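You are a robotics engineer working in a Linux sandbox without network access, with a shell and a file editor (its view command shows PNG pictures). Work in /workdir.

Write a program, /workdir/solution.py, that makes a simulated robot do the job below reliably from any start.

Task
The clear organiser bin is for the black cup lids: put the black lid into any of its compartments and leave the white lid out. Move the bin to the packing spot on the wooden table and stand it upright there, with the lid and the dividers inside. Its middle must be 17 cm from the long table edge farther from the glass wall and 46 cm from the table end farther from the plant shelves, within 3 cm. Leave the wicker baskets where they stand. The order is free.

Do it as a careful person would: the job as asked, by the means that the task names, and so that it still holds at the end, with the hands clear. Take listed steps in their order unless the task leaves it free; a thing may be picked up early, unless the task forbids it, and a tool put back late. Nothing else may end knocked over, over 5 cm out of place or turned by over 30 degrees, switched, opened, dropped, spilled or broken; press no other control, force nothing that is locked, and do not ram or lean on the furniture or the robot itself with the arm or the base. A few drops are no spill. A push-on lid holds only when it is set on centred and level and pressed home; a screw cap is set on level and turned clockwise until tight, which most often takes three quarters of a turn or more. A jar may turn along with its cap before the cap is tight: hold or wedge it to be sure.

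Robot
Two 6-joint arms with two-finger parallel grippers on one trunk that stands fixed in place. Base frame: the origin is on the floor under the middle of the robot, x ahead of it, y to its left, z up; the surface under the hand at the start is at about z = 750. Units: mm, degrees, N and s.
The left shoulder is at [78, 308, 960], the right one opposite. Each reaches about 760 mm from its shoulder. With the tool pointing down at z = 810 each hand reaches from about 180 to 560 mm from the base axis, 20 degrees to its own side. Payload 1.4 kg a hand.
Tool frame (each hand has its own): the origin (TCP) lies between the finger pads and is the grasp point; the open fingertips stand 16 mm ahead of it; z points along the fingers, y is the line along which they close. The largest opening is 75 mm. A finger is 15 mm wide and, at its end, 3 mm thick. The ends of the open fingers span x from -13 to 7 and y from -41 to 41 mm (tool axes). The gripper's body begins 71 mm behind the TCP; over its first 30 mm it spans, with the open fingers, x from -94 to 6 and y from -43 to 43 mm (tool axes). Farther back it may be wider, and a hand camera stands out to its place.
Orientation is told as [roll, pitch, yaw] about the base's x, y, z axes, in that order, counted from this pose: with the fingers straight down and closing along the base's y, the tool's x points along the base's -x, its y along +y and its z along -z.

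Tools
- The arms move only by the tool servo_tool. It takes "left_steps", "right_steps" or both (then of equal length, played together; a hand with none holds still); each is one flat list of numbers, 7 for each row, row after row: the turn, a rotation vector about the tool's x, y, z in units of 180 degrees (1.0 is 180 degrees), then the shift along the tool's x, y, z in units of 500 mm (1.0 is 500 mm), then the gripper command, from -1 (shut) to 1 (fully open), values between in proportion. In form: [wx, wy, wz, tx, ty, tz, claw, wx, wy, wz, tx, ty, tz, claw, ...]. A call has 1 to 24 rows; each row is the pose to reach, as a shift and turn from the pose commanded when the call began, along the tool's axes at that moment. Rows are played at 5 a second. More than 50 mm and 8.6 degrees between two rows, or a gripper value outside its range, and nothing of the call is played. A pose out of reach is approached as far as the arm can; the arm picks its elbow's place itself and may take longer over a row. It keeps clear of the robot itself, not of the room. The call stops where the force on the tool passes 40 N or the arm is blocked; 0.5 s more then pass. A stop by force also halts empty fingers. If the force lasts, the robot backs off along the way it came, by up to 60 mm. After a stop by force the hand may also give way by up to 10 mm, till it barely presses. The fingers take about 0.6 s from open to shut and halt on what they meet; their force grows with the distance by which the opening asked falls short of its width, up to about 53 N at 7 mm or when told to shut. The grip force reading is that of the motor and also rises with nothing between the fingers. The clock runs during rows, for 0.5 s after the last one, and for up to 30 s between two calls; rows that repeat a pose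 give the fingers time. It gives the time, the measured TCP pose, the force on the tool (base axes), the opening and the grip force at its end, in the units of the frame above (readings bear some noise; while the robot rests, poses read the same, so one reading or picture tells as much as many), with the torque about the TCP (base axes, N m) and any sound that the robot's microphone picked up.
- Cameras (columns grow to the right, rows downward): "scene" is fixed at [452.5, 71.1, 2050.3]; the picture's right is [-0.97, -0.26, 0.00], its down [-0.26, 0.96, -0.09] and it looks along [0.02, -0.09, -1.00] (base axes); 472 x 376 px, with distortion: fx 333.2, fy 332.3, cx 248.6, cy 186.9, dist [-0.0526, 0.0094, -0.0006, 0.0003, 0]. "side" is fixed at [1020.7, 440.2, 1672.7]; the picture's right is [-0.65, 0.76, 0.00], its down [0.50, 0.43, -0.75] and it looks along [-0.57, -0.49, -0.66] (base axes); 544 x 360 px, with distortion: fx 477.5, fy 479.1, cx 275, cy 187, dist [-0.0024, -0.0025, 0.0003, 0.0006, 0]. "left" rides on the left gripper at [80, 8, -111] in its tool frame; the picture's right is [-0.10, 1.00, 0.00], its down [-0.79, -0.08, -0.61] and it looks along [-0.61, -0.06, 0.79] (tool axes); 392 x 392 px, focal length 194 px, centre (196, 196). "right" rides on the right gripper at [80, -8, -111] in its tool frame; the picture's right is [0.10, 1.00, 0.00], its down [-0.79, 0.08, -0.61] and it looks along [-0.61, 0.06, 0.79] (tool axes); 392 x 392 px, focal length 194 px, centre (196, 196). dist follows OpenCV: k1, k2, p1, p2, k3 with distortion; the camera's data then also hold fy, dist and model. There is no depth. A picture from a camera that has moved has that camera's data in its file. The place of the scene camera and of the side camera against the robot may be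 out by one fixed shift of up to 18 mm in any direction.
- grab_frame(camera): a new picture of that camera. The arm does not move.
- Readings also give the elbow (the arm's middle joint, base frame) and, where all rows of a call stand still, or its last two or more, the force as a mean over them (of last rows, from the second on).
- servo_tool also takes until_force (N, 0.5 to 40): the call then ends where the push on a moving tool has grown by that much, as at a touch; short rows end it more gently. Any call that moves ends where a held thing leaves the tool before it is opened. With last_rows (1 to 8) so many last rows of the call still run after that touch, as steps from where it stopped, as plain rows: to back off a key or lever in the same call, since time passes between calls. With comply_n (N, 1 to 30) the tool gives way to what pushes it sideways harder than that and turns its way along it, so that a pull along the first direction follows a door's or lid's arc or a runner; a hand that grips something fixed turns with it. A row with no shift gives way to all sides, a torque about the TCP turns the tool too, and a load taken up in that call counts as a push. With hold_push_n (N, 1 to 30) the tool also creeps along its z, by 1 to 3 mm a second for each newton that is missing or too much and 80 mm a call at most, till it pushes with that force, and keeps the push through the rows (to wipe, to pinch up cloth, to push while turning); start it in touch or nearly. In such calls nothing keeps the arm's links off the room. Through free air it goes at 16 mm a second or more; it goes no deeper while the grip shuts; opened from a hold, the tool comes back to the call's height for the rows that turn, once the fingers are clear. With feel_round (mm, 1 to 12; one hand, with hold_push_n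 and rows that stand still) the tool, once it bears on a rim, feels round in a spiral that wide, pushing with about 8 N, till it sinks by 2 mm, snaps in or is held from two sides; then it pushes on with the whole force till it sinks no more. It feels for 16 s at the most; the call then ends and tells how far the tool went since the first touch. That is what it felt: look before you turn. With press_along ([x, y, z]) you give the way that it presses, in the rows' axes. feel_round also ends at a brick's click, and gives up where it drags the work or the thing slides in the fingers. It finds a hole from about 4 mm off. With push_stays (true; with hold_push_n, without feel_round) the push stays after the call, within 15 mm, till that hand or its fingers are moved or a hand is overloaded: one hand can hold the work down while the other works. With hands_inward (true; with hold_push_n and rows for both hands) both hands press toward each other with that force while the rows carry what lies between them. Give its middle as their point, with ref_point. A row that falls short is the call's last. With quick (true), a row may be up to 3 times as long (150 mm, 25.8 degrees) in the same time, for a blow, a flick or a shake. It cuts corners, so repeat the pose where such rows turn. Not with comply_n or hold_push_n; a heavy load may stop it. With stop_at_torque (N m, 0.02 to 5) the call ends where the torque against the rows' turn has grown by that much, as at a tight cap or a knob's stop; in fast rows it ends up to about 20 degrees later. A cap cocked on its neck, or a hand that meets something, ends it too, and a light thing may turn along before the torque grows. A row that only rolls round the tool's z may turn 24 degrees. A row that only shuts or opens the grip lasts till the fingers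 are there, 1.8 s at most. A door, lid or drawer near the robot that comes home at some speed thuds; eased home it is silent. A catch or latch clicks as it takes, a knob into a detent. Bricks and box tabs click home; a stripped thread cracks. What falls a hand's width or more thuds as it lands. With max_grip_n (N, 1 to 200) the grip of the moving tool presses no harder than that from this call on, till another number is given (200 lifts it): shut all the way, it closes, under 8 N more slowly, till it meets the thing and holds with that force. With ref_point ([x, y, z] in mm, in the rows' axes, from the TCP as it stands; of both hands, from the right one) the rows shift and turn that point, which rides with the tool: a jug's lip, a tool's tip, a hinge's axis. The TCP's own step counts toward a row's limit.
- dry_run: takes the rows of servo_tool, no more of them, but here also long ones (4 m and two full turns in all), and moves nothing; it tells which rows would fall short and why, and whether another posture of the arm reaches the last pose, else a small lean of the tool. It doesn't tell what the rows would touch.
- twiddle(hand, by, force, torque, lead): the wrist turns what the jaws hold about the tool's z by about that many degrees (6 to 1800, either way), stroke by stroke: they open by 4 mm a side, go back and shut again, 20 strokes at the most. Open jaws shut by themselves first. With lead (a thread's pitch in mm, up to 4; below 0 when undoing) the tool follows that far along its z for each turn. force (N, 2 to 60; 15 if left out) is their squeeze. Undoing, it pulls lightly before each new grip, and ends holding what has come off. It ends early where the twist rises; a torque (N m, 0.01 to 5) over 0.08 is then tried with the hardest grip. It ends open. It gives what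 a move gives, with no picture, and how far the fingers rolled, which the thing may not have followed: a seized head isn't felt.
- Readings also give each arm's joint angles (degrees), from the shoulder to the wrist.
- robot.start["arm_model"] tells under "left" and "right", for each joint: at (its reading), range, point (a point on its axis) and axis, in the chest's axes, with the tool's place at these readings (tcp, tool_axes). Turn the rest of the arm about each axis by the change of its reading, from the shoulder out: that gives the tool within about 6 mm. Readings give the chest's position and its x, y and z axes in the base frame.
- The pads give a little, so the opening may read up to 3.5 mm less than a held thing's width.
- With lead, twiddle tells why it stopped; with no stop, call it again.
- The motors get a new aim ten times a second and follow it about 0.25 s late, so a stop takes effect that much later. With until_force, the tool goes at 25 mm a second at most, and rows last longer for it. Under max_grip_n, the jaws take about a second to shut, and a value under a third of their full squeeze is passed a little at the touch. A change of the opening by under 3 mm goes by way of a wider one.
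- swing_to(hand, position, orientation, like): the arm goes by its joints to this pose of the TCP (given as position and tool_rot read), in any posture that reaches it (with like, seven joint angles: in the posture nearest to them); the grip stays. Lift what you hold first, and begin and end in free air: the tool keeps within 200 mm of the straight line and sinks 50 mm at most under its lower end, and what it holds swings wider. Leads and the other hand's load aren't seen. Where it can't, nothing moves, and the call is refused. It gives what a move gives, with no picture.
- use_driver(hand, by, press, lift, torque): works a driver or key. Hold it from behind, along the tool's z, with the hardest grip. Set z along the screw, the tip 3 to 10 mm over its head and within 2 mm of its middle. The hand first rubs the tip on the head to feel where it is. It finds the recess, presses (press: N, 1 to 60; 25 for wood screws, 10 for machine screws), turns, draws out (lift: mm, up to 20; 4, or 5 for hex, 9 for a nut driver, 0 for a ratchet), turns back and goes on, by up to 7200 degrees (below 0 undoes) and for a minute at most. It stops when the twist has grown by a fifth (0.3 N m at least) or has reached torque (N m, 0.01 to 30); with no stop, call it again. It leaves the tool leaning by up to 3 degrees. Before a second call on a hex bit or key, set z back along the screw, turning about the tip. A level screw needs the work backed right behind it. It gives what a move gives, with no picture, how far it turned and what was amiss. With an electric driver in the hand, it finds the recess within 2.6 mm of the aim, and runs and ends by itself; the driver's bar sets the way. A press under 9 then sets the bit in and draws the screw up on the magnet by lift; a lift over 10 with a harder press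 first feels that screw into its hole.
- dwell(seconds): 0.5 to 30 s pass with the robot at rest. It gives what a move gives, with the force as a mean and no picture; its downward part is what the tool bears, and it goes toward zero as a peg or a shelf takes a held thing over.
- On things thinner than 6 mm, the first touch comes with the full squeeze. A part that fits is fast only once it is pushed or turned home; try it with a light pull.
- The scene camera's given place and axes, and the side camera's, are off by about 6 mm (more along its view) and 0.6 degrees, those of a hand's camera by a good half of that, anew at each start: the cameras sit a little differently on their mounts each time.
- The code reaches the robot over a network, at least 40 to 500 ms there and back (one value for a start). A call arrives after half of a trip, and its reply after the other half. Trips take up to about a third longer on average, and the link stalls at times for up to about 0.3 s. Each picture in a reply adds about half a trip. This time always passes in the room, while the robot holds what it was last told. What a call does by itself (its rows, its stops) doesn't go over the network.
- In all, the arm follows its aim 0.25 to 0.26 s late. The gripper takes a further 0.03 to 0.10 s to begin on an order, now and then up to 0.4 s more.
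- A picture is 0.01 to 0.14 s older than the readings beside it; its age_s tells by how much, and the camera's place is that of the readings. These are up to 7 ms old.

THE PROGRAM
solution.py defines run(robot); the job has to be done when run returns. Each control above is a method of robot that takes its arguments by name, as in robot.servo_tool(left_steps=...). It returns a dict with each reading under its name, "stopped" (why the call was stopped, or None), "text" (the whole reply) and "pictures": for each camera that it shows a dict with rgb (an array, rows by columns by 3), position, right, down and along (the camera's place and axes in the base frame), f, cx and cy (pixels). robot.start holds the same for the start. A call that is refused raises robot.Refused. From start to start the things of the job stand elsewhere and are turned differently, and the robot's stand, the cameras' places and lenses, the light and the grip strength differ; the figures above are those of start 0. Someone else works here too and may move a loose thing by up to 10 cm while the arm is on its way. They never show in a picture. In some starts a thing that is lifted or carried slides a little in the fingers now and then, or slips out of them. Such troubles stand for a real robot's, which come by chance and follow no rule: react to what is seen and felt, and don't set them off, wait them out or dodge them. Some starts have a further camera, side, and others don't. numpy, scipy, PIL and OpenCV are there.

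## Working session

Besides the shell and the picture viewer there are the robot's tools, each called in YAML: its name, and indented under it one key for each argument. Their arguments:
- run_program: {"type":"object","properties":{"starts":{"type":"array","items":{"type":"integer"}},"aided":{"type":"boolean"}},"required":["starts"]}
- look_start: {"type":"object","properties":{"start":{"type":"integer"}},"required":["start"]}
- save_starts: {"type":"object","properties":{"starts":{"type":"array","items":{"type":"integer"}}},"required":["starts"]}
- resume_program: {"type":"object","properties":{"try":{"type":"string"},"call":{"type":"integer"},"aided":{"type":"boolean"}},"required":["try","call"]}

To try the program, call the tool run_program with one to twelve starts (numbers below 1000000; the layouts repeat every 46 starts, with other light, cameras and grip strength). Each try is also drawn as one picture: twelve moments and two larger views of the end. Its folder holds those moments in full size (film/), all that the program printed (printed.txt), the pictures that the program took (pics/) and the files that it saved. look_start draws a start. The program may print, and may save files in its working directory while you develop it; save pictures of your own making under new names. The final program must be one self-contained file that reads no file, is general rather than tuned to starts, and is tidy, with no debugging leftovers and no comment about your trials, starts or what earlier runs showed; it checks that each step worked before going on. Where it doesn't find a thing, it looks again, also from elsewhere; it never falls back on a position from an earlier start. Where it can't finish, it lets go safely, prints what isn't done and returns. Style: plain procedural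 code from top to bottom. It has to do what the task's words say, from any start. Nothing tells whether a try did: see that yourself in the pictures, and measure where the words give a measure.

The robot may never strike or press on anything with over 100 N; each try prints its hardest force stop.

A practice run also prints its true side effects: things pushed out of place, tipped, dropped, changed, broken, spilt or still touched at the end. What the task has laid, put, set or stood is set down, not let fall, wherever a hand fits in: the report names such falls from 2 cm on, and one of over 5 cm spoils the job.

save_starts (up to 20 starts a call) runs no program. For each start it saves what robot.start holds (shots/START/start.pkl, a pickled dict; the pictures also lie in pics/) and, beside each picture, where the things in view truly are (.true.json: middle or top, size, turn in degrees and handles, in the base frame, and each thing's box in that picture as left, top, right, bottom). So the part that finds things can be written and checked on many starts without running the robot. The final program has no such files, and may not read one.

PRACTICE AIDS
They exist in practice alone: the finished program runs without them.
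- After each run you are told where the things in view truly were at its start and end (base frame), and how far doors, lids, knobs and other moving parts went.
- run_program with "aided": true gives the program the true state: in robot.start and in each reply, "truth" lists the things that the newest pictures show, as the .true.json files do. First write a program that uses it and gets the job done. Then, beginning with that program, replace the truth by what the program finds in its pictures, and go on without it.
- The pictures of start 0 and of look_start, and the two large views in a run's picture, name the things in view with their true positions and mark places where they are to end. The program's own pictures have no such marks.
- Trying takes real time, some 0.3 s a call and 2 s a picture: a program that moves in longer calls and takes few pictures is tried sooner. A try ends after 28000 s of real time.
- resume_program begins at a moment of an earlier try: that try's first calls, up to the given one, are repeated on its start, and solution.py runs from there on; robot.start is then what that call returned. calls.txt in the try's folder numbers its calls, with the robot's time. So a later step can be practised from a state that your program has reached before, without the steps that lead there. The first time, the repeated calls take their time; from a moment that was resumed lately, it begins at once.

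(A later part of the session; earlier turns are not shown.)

View /workdir/v/a.png

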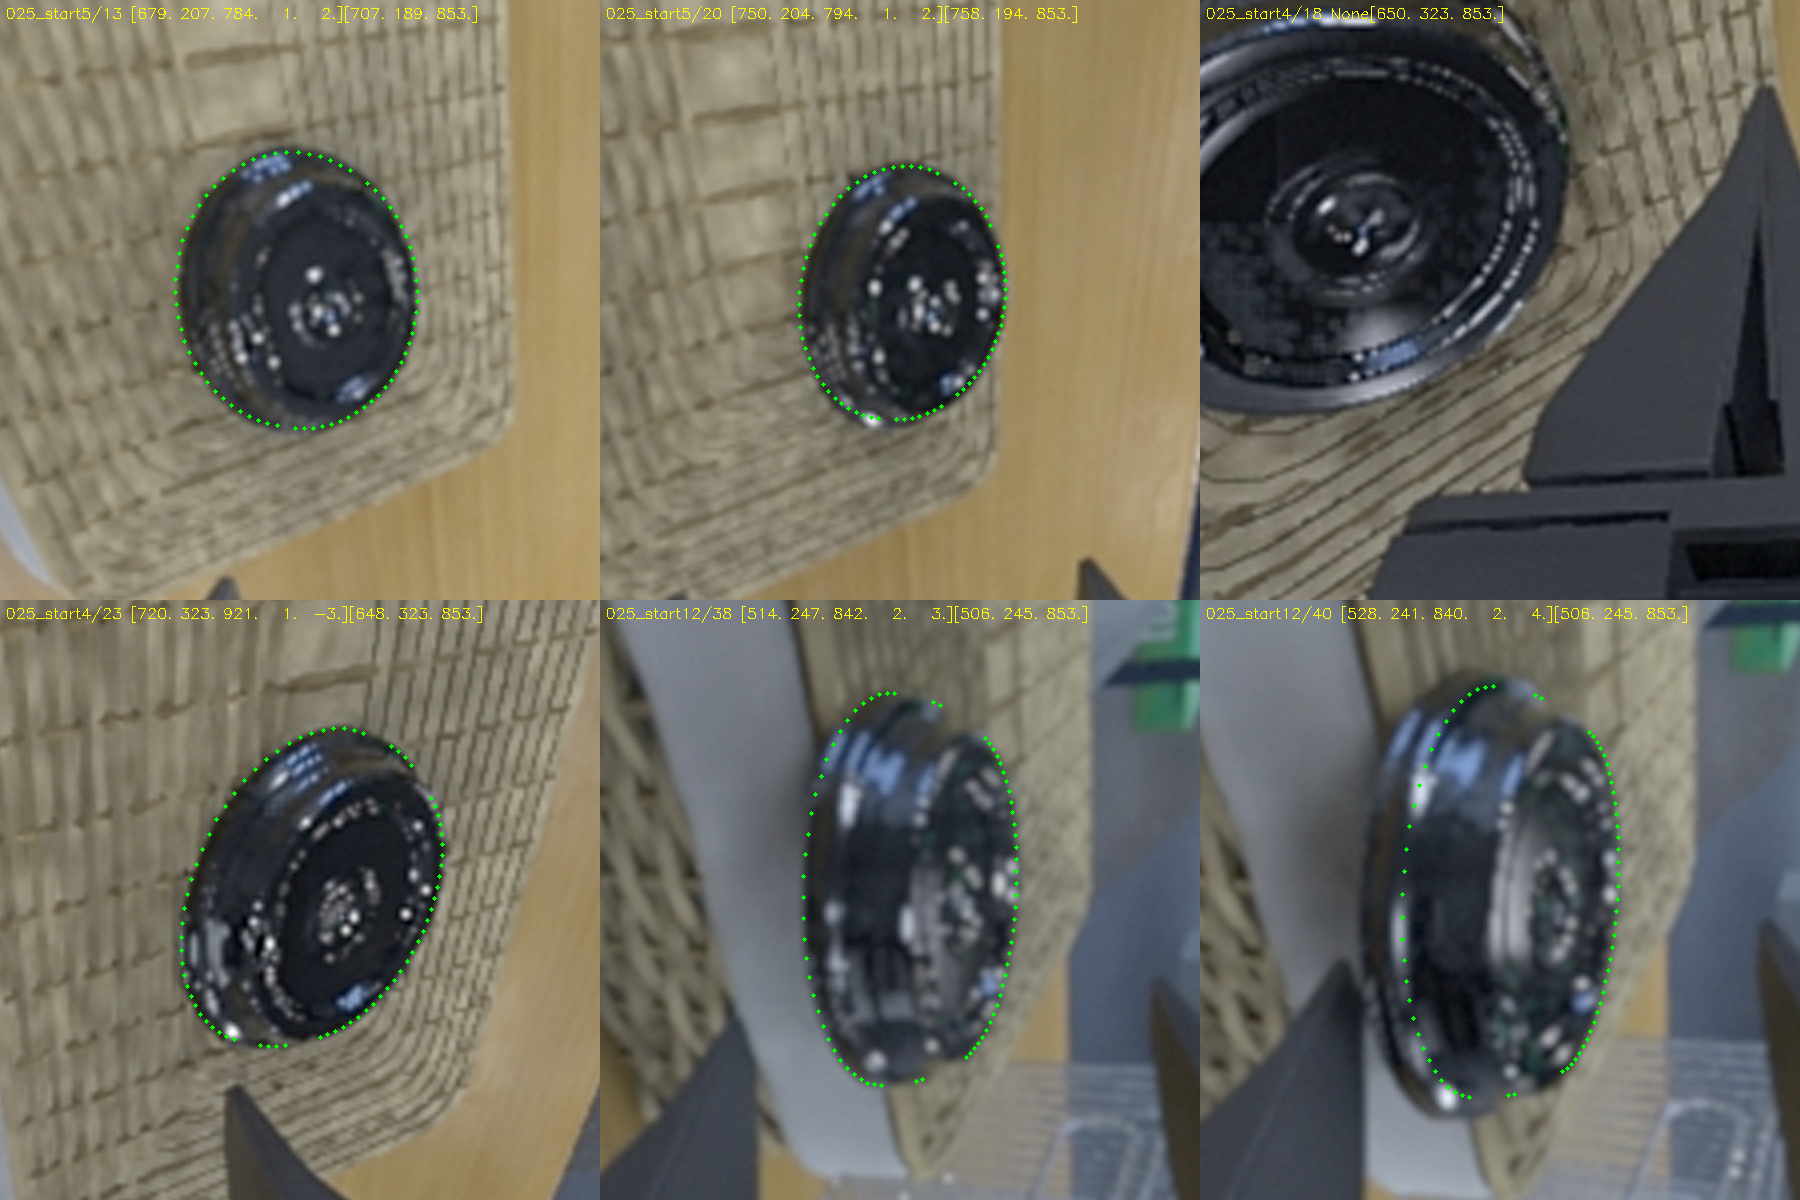

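```bash
cd /workdir && wc -l main.py && sed -n 1,420p main.py
```

```text
992 main.py
"""Stands the organiser bin on the packing spot and puts the black cup lid into it.

The right hand pinches the bin's low front wall and slides the bin over the table. The lid is wider than
the gripper opens, so the left hand pinches it where it overhangs what it lies on.

Lengths are in mm, angles in degrees. A tool pose is a pair (position, axes). The place of a thing is
[x, y, z, tilt about x, tilt about y, yaw]. The table's x runs away from the robot, towards the glass
wall, and its y to the left, towards the plant shelves.
"""
from types import SimpleNamespace

import cv2
import numpy as np
from scipy.spatial.transform import Rotation

TABLE_Z = 750.0
SPOT = (170.0, 460.0, 0.0)          # from the table's near right corner
EDGE_ROUNDING = 5.0                 # the table reaches this far beyond the border seen from above

# The bin's bright edges from the middle of its foot, left half; the low wall is at -x.
BIN_EDGES = [
    [(123.5, 0, 176), (123.5, 167, 176), (115, 188, 176), (94, 196.5, 176), (-48, 196.5, 176), (-69, 196, 169),
     (-93, 194, 146), (-112.5, 189, 116), (-123.5, 172, 74), (-123.5, 0, 74)],
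    [(-5, 0, 131), (-5, 185, 131)],
    [(111, 60, 131), (-41, 60, 131), (-72, 60, 129), (-100, 60, 113), (-118, 60, 85)]]
# Their straight, level stretches: middle, axis along which they run, length.
BIN_BARS = [((123.5, 0, 176), 1, 320), ((-123.5, 0, 74), 1, 340), ((-5, 0, 131), 1, 360),
            ((25, 196.5, 176), 0, 140), ((25, -196.5, 176), 0, 140), ((30, 60, 131), 0, 160), ((30, -60, 131), 0, 160)]
BIN_FLOOR = 4.0

LID_RADIUS = 46.7
LID_HEIGHT = 18.5
LID_PROFILE = [(LID_RADIUS, 0), (45, 8), (38.5, LID_HEIGHT)]
COVER_THICKNESS = 8.0
COVER_HEIGHT = 103.0                # of the lidded basket
OVERHANG_DEPTH = 17.0               # how far the lid's middle is to lie behind the cover's edge for the pinch
GRIP_DEPTH = 9.0                    # how far the held lid reaches behind the TCP
RELEASE_PITCH = 54.0                # of the hand when it stands the lid in the bin
LAST_PITCH, LAST_LEAN = 60.0, 35.0  # of the hand and of the lid when that leaves the finger
LOOSE_OPENING = 30.0

PLATE_FRONT = 165.0                 # of the plate that carries the arms
FULL_OPENING = 75.0
FINGERTIP = 16.0
# Outlines of the open fingertips as the left hand's camera sees them, in the tool's axes.
FINGER_OUTLINES = [
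    [(6, -48.2, -13.1), (6, -44.5, 4.4), (6, -42, 16.3), (6, -38.2, 16.3), (-1, -37.5, 13.6), (-3.2, -37.5, 12.7),
     (-10.3, -37.5, 5.7)],
    [(-15.1, 37.5, 2.6), (-7.3, 37.5, 12.2), (-2.1, 37.5, 16.5), (6, 38.2, 16.3), (6, 41.3, 16.3), (6, 43.7, 2.4),
     (6, 45.9, -8.5), (6, 52.7, -25.1)]]
WRIST = np.array([-44.0, 0, -166])  # where the last two joints' axes meet, in the tool's axes
STRAIGHT_ELBOW = 20.0
JOINTS = [0, 1, 3, 4, 5, 6]         # the entries of a joint reading that move
JOINT_LAG = np.array([0.2, 0.38, 0.37, 0.3, 0.25, 0.22])
TOOL_DOWN = np.diag([-1.0, 1.0, -1.0])
SIDES = {'left': 1, 'right': -1}
VIEW_AXES = ('right', 'down', 'along')


class Setback(Exception):
    """A step did not work; the job goes on from a fresh look."""


# ---------------------------------------------------------------- geometry

def turn(vector):
    return cv2.Rodrigues(np.radians(np.array(vector, float)))[0]


def turn_vector(axes):
    return np.degrees(Rotation.from_matrix(axes).as_rotvec())


def yawed(angle):
    return turn([0, 0, angle])


def tool_axes(azimuth, pitch, roll=0):
    """Axes of a tool that points `pitch` below level. With a roll of 90 one finger is above the other."""
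    return yawed(azimuth) @ turn([0, pitch - 90, 0]) @ TOOL_DOWN @ yawed(roll)


def axes_of(place):
    return turn([place[3], place[4], 0]) @ yawed(place[5])


def to_base(place, points):
    return place[:3] + np.asarray(points, float) @ axes_of(place).T


def to_local(place, points):
    return (np.asarray(points, float) - place[:3]) @ axes_of(place)


def pose_at(place, point, azimuth, pitch, roll=0):
    return to_base(place, point), axes_of(place) @ tool_axes(azimuth, pitch, roll)


def raised(pose, height):
    return pose[0] + [0, 0, height], pose[1]


def backed(pose, distance):
    return pose[0] - distance * pose[1][:, 2], pose[1]


def points_along(lines, step):
    """Evenly spaced points on polylines, and the directions there."""
    points, directions = [], []
    for line in lines:
        for a, b in zip(np.array(line, float), np.array(line[1:], float)):
            length = np.linalg.norm(b - a)
            count = max(1, round(length / step))
            points += [a + (b - a) * (k + 0.5) / count for k in range(count)]
            directions += [(b - a) / length] * count
    return np.array(points), np.array(directions)


# ---------------------------------------------------------------- arms

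def connect(robot):
    bot = SimpleNamespace(robot=robot, reading=robot.start, aim={}, opening={}, mount={}, table_yaw=0.0,
                          camera_shift={name: np.zeros(3) for name in ('left', 'right', 'scene')}, finger_match=0.0,
                          lid_source=None, holds_bin=False, undone='the table was not found, so nothing was moved')
    for hand in SIDES:
        position, axes = bot.aim[hand] = tool_pose(bot, hand)
        bot.opening[hand] = FULL_OPENING
        picture = robot.start['pictures'][hand]
        bot.mount[hand] = dict(picture, position=(picture['position'] - position) @ axes,
                               **{name: picture[name] @ axes for name in VIEW_AXES})
    return bot


def tool_pose(bot, hand):
    axes = Rotation.from_euler('xyz', bot.reading[hand + '_tool_rot'], degrees=True).as_matrix() @ TOOL_DOWN
    return np.array(bot.reading[hand + '_position'], float), axes


def arm_chain(bot, hand, angles):
    """The tool's pose at these joint angles, and a point on each joint's axis with its direction."""
    model = bot.robot.start['arm_model'][hand]
    axes, origin = np.eye(3), np.array(bot.robot.start['chest position'], float)
    points, directions = [], []
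    for angle, joint in zip(angles, JOINTS):
        point, direction = np.array(model['point'][joint]), np.array(model['axis'][joint])
        points.append(axes @ point + origin)
        directions.append(axes @ direction)
        step = turn(direction * (angle - model['at'][joint]))
        origin, axes = origin + axes @ (point - step @ point), axes @ step
    pose = axes @ model['tcp'] + origin, axes @ np.array(model['tool_axes']).T
    return pose, np.array(points), np.array(directions)


def shoulder(bot, hand):
    return arm_chain(bot, hand, np.zeros(6))[1][0]


def solve_arm(bot, hand, pose):
    """Joint angles for a pose and their least distance from a limit, which is -1 for a pose out of reach."""
    low, high = np.array(bot.robot.start['arm_model'][hand]['range'])[JOINTS].T
    low[2] = STRAIGHT_ELBOW
    wrist = pose[0] + pose[1] @ WRIST - shoulder(bot, hand)
    angles = np.array([-SIDES[hand] * np.degrees(np.arctan2(wrist[1], wrist[0])), 25, 90, 20, 90, 0])
    for _ in range(50):
        (position, axes), points, directions = arm_chain(bot, hand, angles)
        error = np.r_[pose[0] - position, 200 * np.radians(turn_vector(pose[1] @ axes.T))]
        if np.linalg.norm(error) < 0.05:
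            return angles, min((angles - low).min(), (high - angles).min())
        jacobian = np.vstack([np.cross(directions, position - points).T, 200 * directions.T])
        step = np.degrees(np.linalg.solve(jacobian.T @ jacobian + 20 * np.eye(6), jacobian.T @ error))
        angles = np.clip(angles + step * min(1, 20 / np.abs(step).max()), low, high)
    return angles, -1


def joint_path(bot, hand, pose, count):
    """The tool's poses on the way to `pose` when all joints turn evenly."""
    start, goal = solve_arm(bot, hand, bot.aim[hand])[0], solve_arm(bot, hand, pose)[0]
    return [arm_chain(bot, hand, angles)[0] for angles in np.linspace(start, goal, count)]


def steps(bot, hand, poses, openings):
    """The argument that gives servo_tool or dry_run one row for each pose."""
    position, axes = bot.aim[hand]
    rows = [[*turn_vector(axes.T @ pose[1]) / 180, *(pose[0] - position) @ axes / 500, 2 * opening / FULL_OPENING - 1]
            for pose, opening in zip(poses, openings)]
    return {hand + '_steps': np.ravel(rows).tolist()}


def reachable(bot, hand, poses, margin=4):
    """Whether the arm can go through these poses, with room at its joints' limits and clear of the robot itself."""
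    if any(solve_arm(bot, hand, pose)[1] < margin for pose in poses):
        return False
    path = joint_path(bot, hand, poses[0], 8)[1:] + poses[1:]
    return 'fall short' not in bot.robot.dry_run(**steps(bot, hand, path, [bot.opening[hand]] * len(path)))['text']


def first_reachable(bot, hand, poses, purpose, margin=4):
    for pose in poses:
        if reachable(bot, hand, [pose], margin):
            return pose
    raise Setback(f'the {hand} hand cannot reach {purpose}')


def play(bot, hand, poses, opening=None, **options):
    """Sends one row for each pose, while the fingers go evenly to `opening`."""
    last = bot.opening[hand] if opening is None else opening
    openings = np.linspace(bot.opening[hand], last, len(poses) + 1)[1:]
    for first in range(0, len(poses), 24):
        part = slice(first, first + 24)
        bot.reading = bot.robot.servo_tool(**steps(bot, hand, poses[part], openings[part]), **options)
        bot.aim[hand], bot.opening[hand] = poses[part][-1], openings[part][-1]
        if bot.reading['stopped'] or 'out of reach' in bot.reading['text']:
            bot.aim[hand] = tool_pose(bot, hand)
            raise Setback(f'the {hand} hand stopped: {bot.reading["stopped"] or "out of reach"}')


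def straight(start, end, stride):
    rotation = turn_vector(start[1].T @ end[1])
    count = int(max(1, np.ceil(np.linalg.norm(end[0] - start[0]) / stride), np.ceil(np.linalg.norm(rotation) / 7.5)))
    return [(start[0] + (end[0] - start[0]) * k / count, start[1] @ turn(rotation * k / count))
            for k in range(1, count + 1)]


def led(bot, hand, pose):
    """The pose to command so that the joints, which stop short by their friction, come to rest at `pose`."""
    now, goal = solve_arm(bot, hand, tool_pose(bot, hand))[0], solve_arm(bot, hand, pose)[0]
    plain = arm_chain(bot, hand, goal)[0]
    ahead = arm_chain(bot, hand, goal + JOINT_LAG * np.clip((goal - now) / 0.2, -1, 1))[0]
    return pose[0] + ahead[0] - plain[0], ahead[1] @ plain[1].T @ pose[1]


def check_reach(bot, hand, pose):
    if solve_arm(bot, hand, pose)[1] < 0:
        raise Setback(f'a pose is out of reach of the {hand} hand')


def move(bot, hand, pose, stride=35, opening=None, **options):
    """Moves the tool along a straight line, by `stride` in each row."""
    check_reach(bot, hand, pose)
    play(bot, hand, straight(bot.aim[hand], led(bot, hand, pose), stride), opening, **options)


def swing(bot, hand, pose, opening=None):
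    """Moves through free air by turning all joints evenly."""
    check_reach(bot, hand, pose)
    poses = joint_path(bot, hand, pose, 2)
    while any(len(straight(a, b, 42)) > 1 for a, b in zip(poses, poses[1:])):
        poses = joint_path(bot, hand, pose, len(poses) + 1)
    play(bot, hand, straight(bot.aim[hand], poses[0], 42)[:-1] + poses, opening)


def set_fingers(bot, hand, opening, **options):
    """Opens or shuts the fingers in place and gives the opening that they come to."""
    bot.opening[hand] = opening
    play(bot, hand, [bot.aim[hand]] * 4, **options)
    return bot.reading[hand + '_opening']


def rise(bot, hand, height=1000.0):
    """Lifts the hand straight up, leaning the tool outwards where the wrist needs it."""
    position, axes = tool_pose(bot, hand)
    if position[2] < height - 20:
        outwards = position - shoulder(bot, hand)
        hinge = np.array([outwards[1], -outwards[0], 0]) / np.hypot(*outwards[:2])
        poses = [(np.r_[position[:2], height], turn(hinge * lean) @ axes) for lean in (0, 10, 20, 30, -10, -20, -30)]
        move(bot, hand, first_reachable(bot, hand, poses, 'a place above the things', 0.5), 25)


def park(bot, hand):
    """Brings the hand up and to its own side, out of the scene camera's way.

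    Rows are relative, so the move ends with an absolute one, which cancels what they have drifted.
    """
    azimuth = bot.table_yaw + 75 * SIDES[hand]
    pose = np.r_[shoulder(bot, hand)[:2], 1020] + yawed(azimuth) @ [300, 0, 0], tool_axes(azimuth, 75)
    if np.linalg.norm(pose[0] - bot.aim[hand][0]) > 1:
        rise(bot, hand)
        swing(bot, hand, pose, 0 if hand == 'left' and holds_lid(bot) else FULL_OPENING)
        orientation = Rotation.from_matrix(pose[1] @ TOOL_DOWN).as_euler('xyz', degrees=True)
        bot.reading = bot.robot.swing_to(hand=hand, position=pose[0].tolist(), orientation=orientation.tolist(),
                                         like=list(bot.reading[hand + '_joint angles']))
        bot.aim[hand] = pose


# ---------------------------------------------------------------- pictures

def project(picture, points):
    offset = np.asarray(points, float) - picture['position']
    depth = offset @ picture['along']
    depth = np.where(depth > 1, depth, np.nan)
    x, y = offset @ picture['right'] / depth, offset @ picture['down'] / depth
    if 'dist' in picture:
        k1, k2, p1, p2, k3 = picture['dist']
        r2 = x * x + y * y
        radial = 1 + r2 * (k1 + r2 * (k2 + r2 * k3))
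        x, y = (x * radial + 2 * p1 * x * y + p2 * (r2 + 2 * x * x),
                y * radial + 2 * p2 * x * y + p1 * (r2 + 2 * y * y))
    return np.stack([picture['cx'] + picture['f'] * x, picture['cy'] + picture.get('fy', picture['f']) * y], -1)


def on_level(picture, pixels, z):
    """Where the rays of these pixels meet the height z."""
    matrix = np.array([[picture['f'], 0, picture['cx']], [0, picture.get('fy', picture['f']), picture['cy']], [0, 0, 1]])
    flat = cv2.undistortPoints(np.float64(pixels).reshape(-1, 1, 2), matrix, np.float64(picture.get('dist', [0] * 5)))
    rays = flat[:, :, 0] * picture['right'] + flat[:, :, 1] * picture['down'] + picture['along']
    return picture['position'] + rays * (z - picture['position'][2]) / np.minimum(rays[:, 2:], -1e-3)


def hand_mask(mount, opening):
    """The pixels of a hand's camera that the gripper itself covers."""
    finger = np.array([(7, 0, 17), (7, 5, 17), (-4, 0, 17), (-16, 0, 3), (-50, 0, -55), (7, 0, -72), (7, 29, -62),
                       (7, 29, -72)]) + [0, opening / 2, 0]
    body = [(x, y, z) for x in (7, -94) for y in (-52, 52) for z in (-66, -130)]
    mask = np.zeros(mount['rgb'].shape[:2], np.uint8)
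    for part in (finger, finger * [1, -1, 1], body):
        cv2.fillConvexPoly(mask, cv2.convexHull(np.int32(project(mount, part))), 1)
    return cv2.dilate(mask, np.ones((7, 7))) > 0


def look(bot, camera):
    """A new picture, with the camera's place corrected and with `hidden` marking what the gripper covers."""
    picture = bot.robot.grab_frame(camera=camera)['pictures'][camera]
    if camera == 'scene':
        return dict(picture, position=picture['position'] + bot.camera_shift[camera],
                    hidden=np.zeros(picture['rgb'].shape[:2], bool))
    if camera == 'left' and bot.opening[camera] == FULL_OPENING:
        calibrate_on_fingers(bot, picture)
    mount = dict(bot.mount[camera], position=bot.mount[camera]['position'] + bot.camera_shift[camera])
    return dict(picture, position=picture['position'] + tool_pose(bot, camera)[1] @ bot.camera_shift[camera],
                hidden=hand_mask(mount, bot.reading[camera + '_opening']))


def look_towards(bot, hand, point):
    """A wide view of the table from a hand held high, in the direction of `point`."""
    heading = point - shoulder(bot, hand)
    azimuth = np.degrees(np.arctan2(heading[1], heading[0]))
    position = np.r_[shoulder(bot, hand)[:2], 1100] + yawed(azimuth) @ [250, 0, 0]
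    poses = [(position, tool_axes(azimuth, pitch)) for pitch in (68, 62, 56)]
    swing(bot, hand, first_reachable(bot, hand, poses, 'a view of the table'), 0)
    return look(bot, hand)


def shade(picture, channel):
    """The logarithm of one colour, so that contrasts do not depend on the light; NaN where hidden."""
    image = np.log(cv2.GaussianBlur(picture['rgb'][..., channel].astype(np.float32), (0, 0), 0.7) + 25)
    return np.where(picture.get('hidden', False), np.float32(np.nan), image)


def sample(image, pixels):
    table = np.nan_to_num(pixels, nan=-99).astype(np.float32).reshape(-1, pixels.shape[-2], 2)
    values = cv2.remap(image, table, None, cv2.INTER_LINEAR, borderMode=cv2.BORDER_CONSTANT, borderValue=np.nan)
    return values.reshape(pixels.shape[:-1])


def across(directions):
    return directions[..., ::-1] * [1, -1] / np.linalg.norm(directions, axis=-1, keepdims=True)


def fit_outline(outline, response, guess, spread, reaches, least, shifts=(0,)):
    """Moves a model onto the edges of a picture.

    outline(values) gives the model's pixels and their normals, response(pixels, normals) tells how much the
    picture looks like the edge there, and `spread` how far each value may be from its guess. One fit begins at
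    each of the `shifts` from the guess. Gives the best one's values, and for each of its points whether it lies
    on an edge and whether it is in view.
    """
    guess, stiffness, fits = np.array(guess, float), 1 / np.square(spread), []
    for shift in shifts:
        values = guess + shift
        for reach in reaches:
            pixels, normals = outline(values)
            offsets = np.arange(-reach, reach + 0.01, 0.25)
            strength = response(pixels[:, None] + offsets[:, None] * normals[:, None], normals[:, None])
            in_view = np.isfinite(strength[:, len(offsets) // 2])
            strength = np.nan_to_num(strength) * (1 - 0.3 * (offsets / reach) ** 2)
            found, gaps = in_view & (strength.max(1) > least), offsets[strength.argmax(1)]
            jacobian = np.nan_to_num([np.sum((outline(values + step)[0] - pixels) * normals, 1) / 0.01
                                      for step in 0.01 * np.eye(len(values))]).T
            change = np.zeros(len(values))
            for sharpness in range(1, 7):
                weights = found / (1 + ((gaps - jacobian @ change) / max(0.5, reach / sharpness)) ** 2) ** 2 / 1.5
                change = np.linalg.solve(jacobian.T @ (weights[:, None] * jacobian) + np.diag(stiffness),
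                                         jacobian.T @ (weights * gaps) + stiffness * (guess - values))
            values = values + change
        fits.append((values, found & (np.abs(gaps - jacobian @ change) < 1.2), in_view))
    return max(fits, key=lambda fit: fit[1].sum())


def level_shifts(reach, step):
    offsets = sorted(range(-reach, reach + 1, step), key=abs)
    return [[x, y, 0, 0, 0, 0] for x in offsets for y in offsets]


def brightening(image):
    return lambda pixels, normals: sample(image, pixels + normals) - sample(image, pixels - normals)


def calibrate_on_fingers(bot, picture):
    """Finds where the left camera sits against its open fingertips, and keeps the clearest measurement."""
    points, directions = points_along(FINGER_OUTLINES, 1.5)

    def outline(shift):
        pixels = project(bot.mount['left'], points - shift)
        return pixels, across(project(bot.mount['left'], points - shift + directions) - pixels)

    shift, matched, _ = fit_outline(outline, brightening(shade(picture, 0)), [0, 0, 0], [5, 5, 6], (12, 8, 4, 2, 2), 0.12)
    if matched.mean() > max(bot.finger_match, 0.6):
        bot.camera_shift['left'], bot.finger_match = shift, matched.mean()


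# ---------------------------------------------------------------- finding the table

def table_border(picture):
    """Points round the table top as far as it is seen, and for each whether it is more than the picture's frame."""
    rgb = cv2.GaussianBlur(picture['rgb'].astype(np.float32), (0, 0), 1)
    warmth = rgb[..., 0] - rgb[..., 2]
    level = np.percentile(warmth, 92)
    wood = (warmth > max(0.25 * level, 8)) & (rgb[..., 0] > 0.5 * np.median(rgb[warmth >= level, 0]))
    wood = cv2.morphologyEx(np.uint8(wood), cv2.MORPH_OPEN, np.ones((3, 3)))
    patches = [contour[:, 0] for contour in cv2.findContours(wood, cv2.RETR_EXTERNAL, cv2.CHAIN_APPROX_NONE)[0]
```

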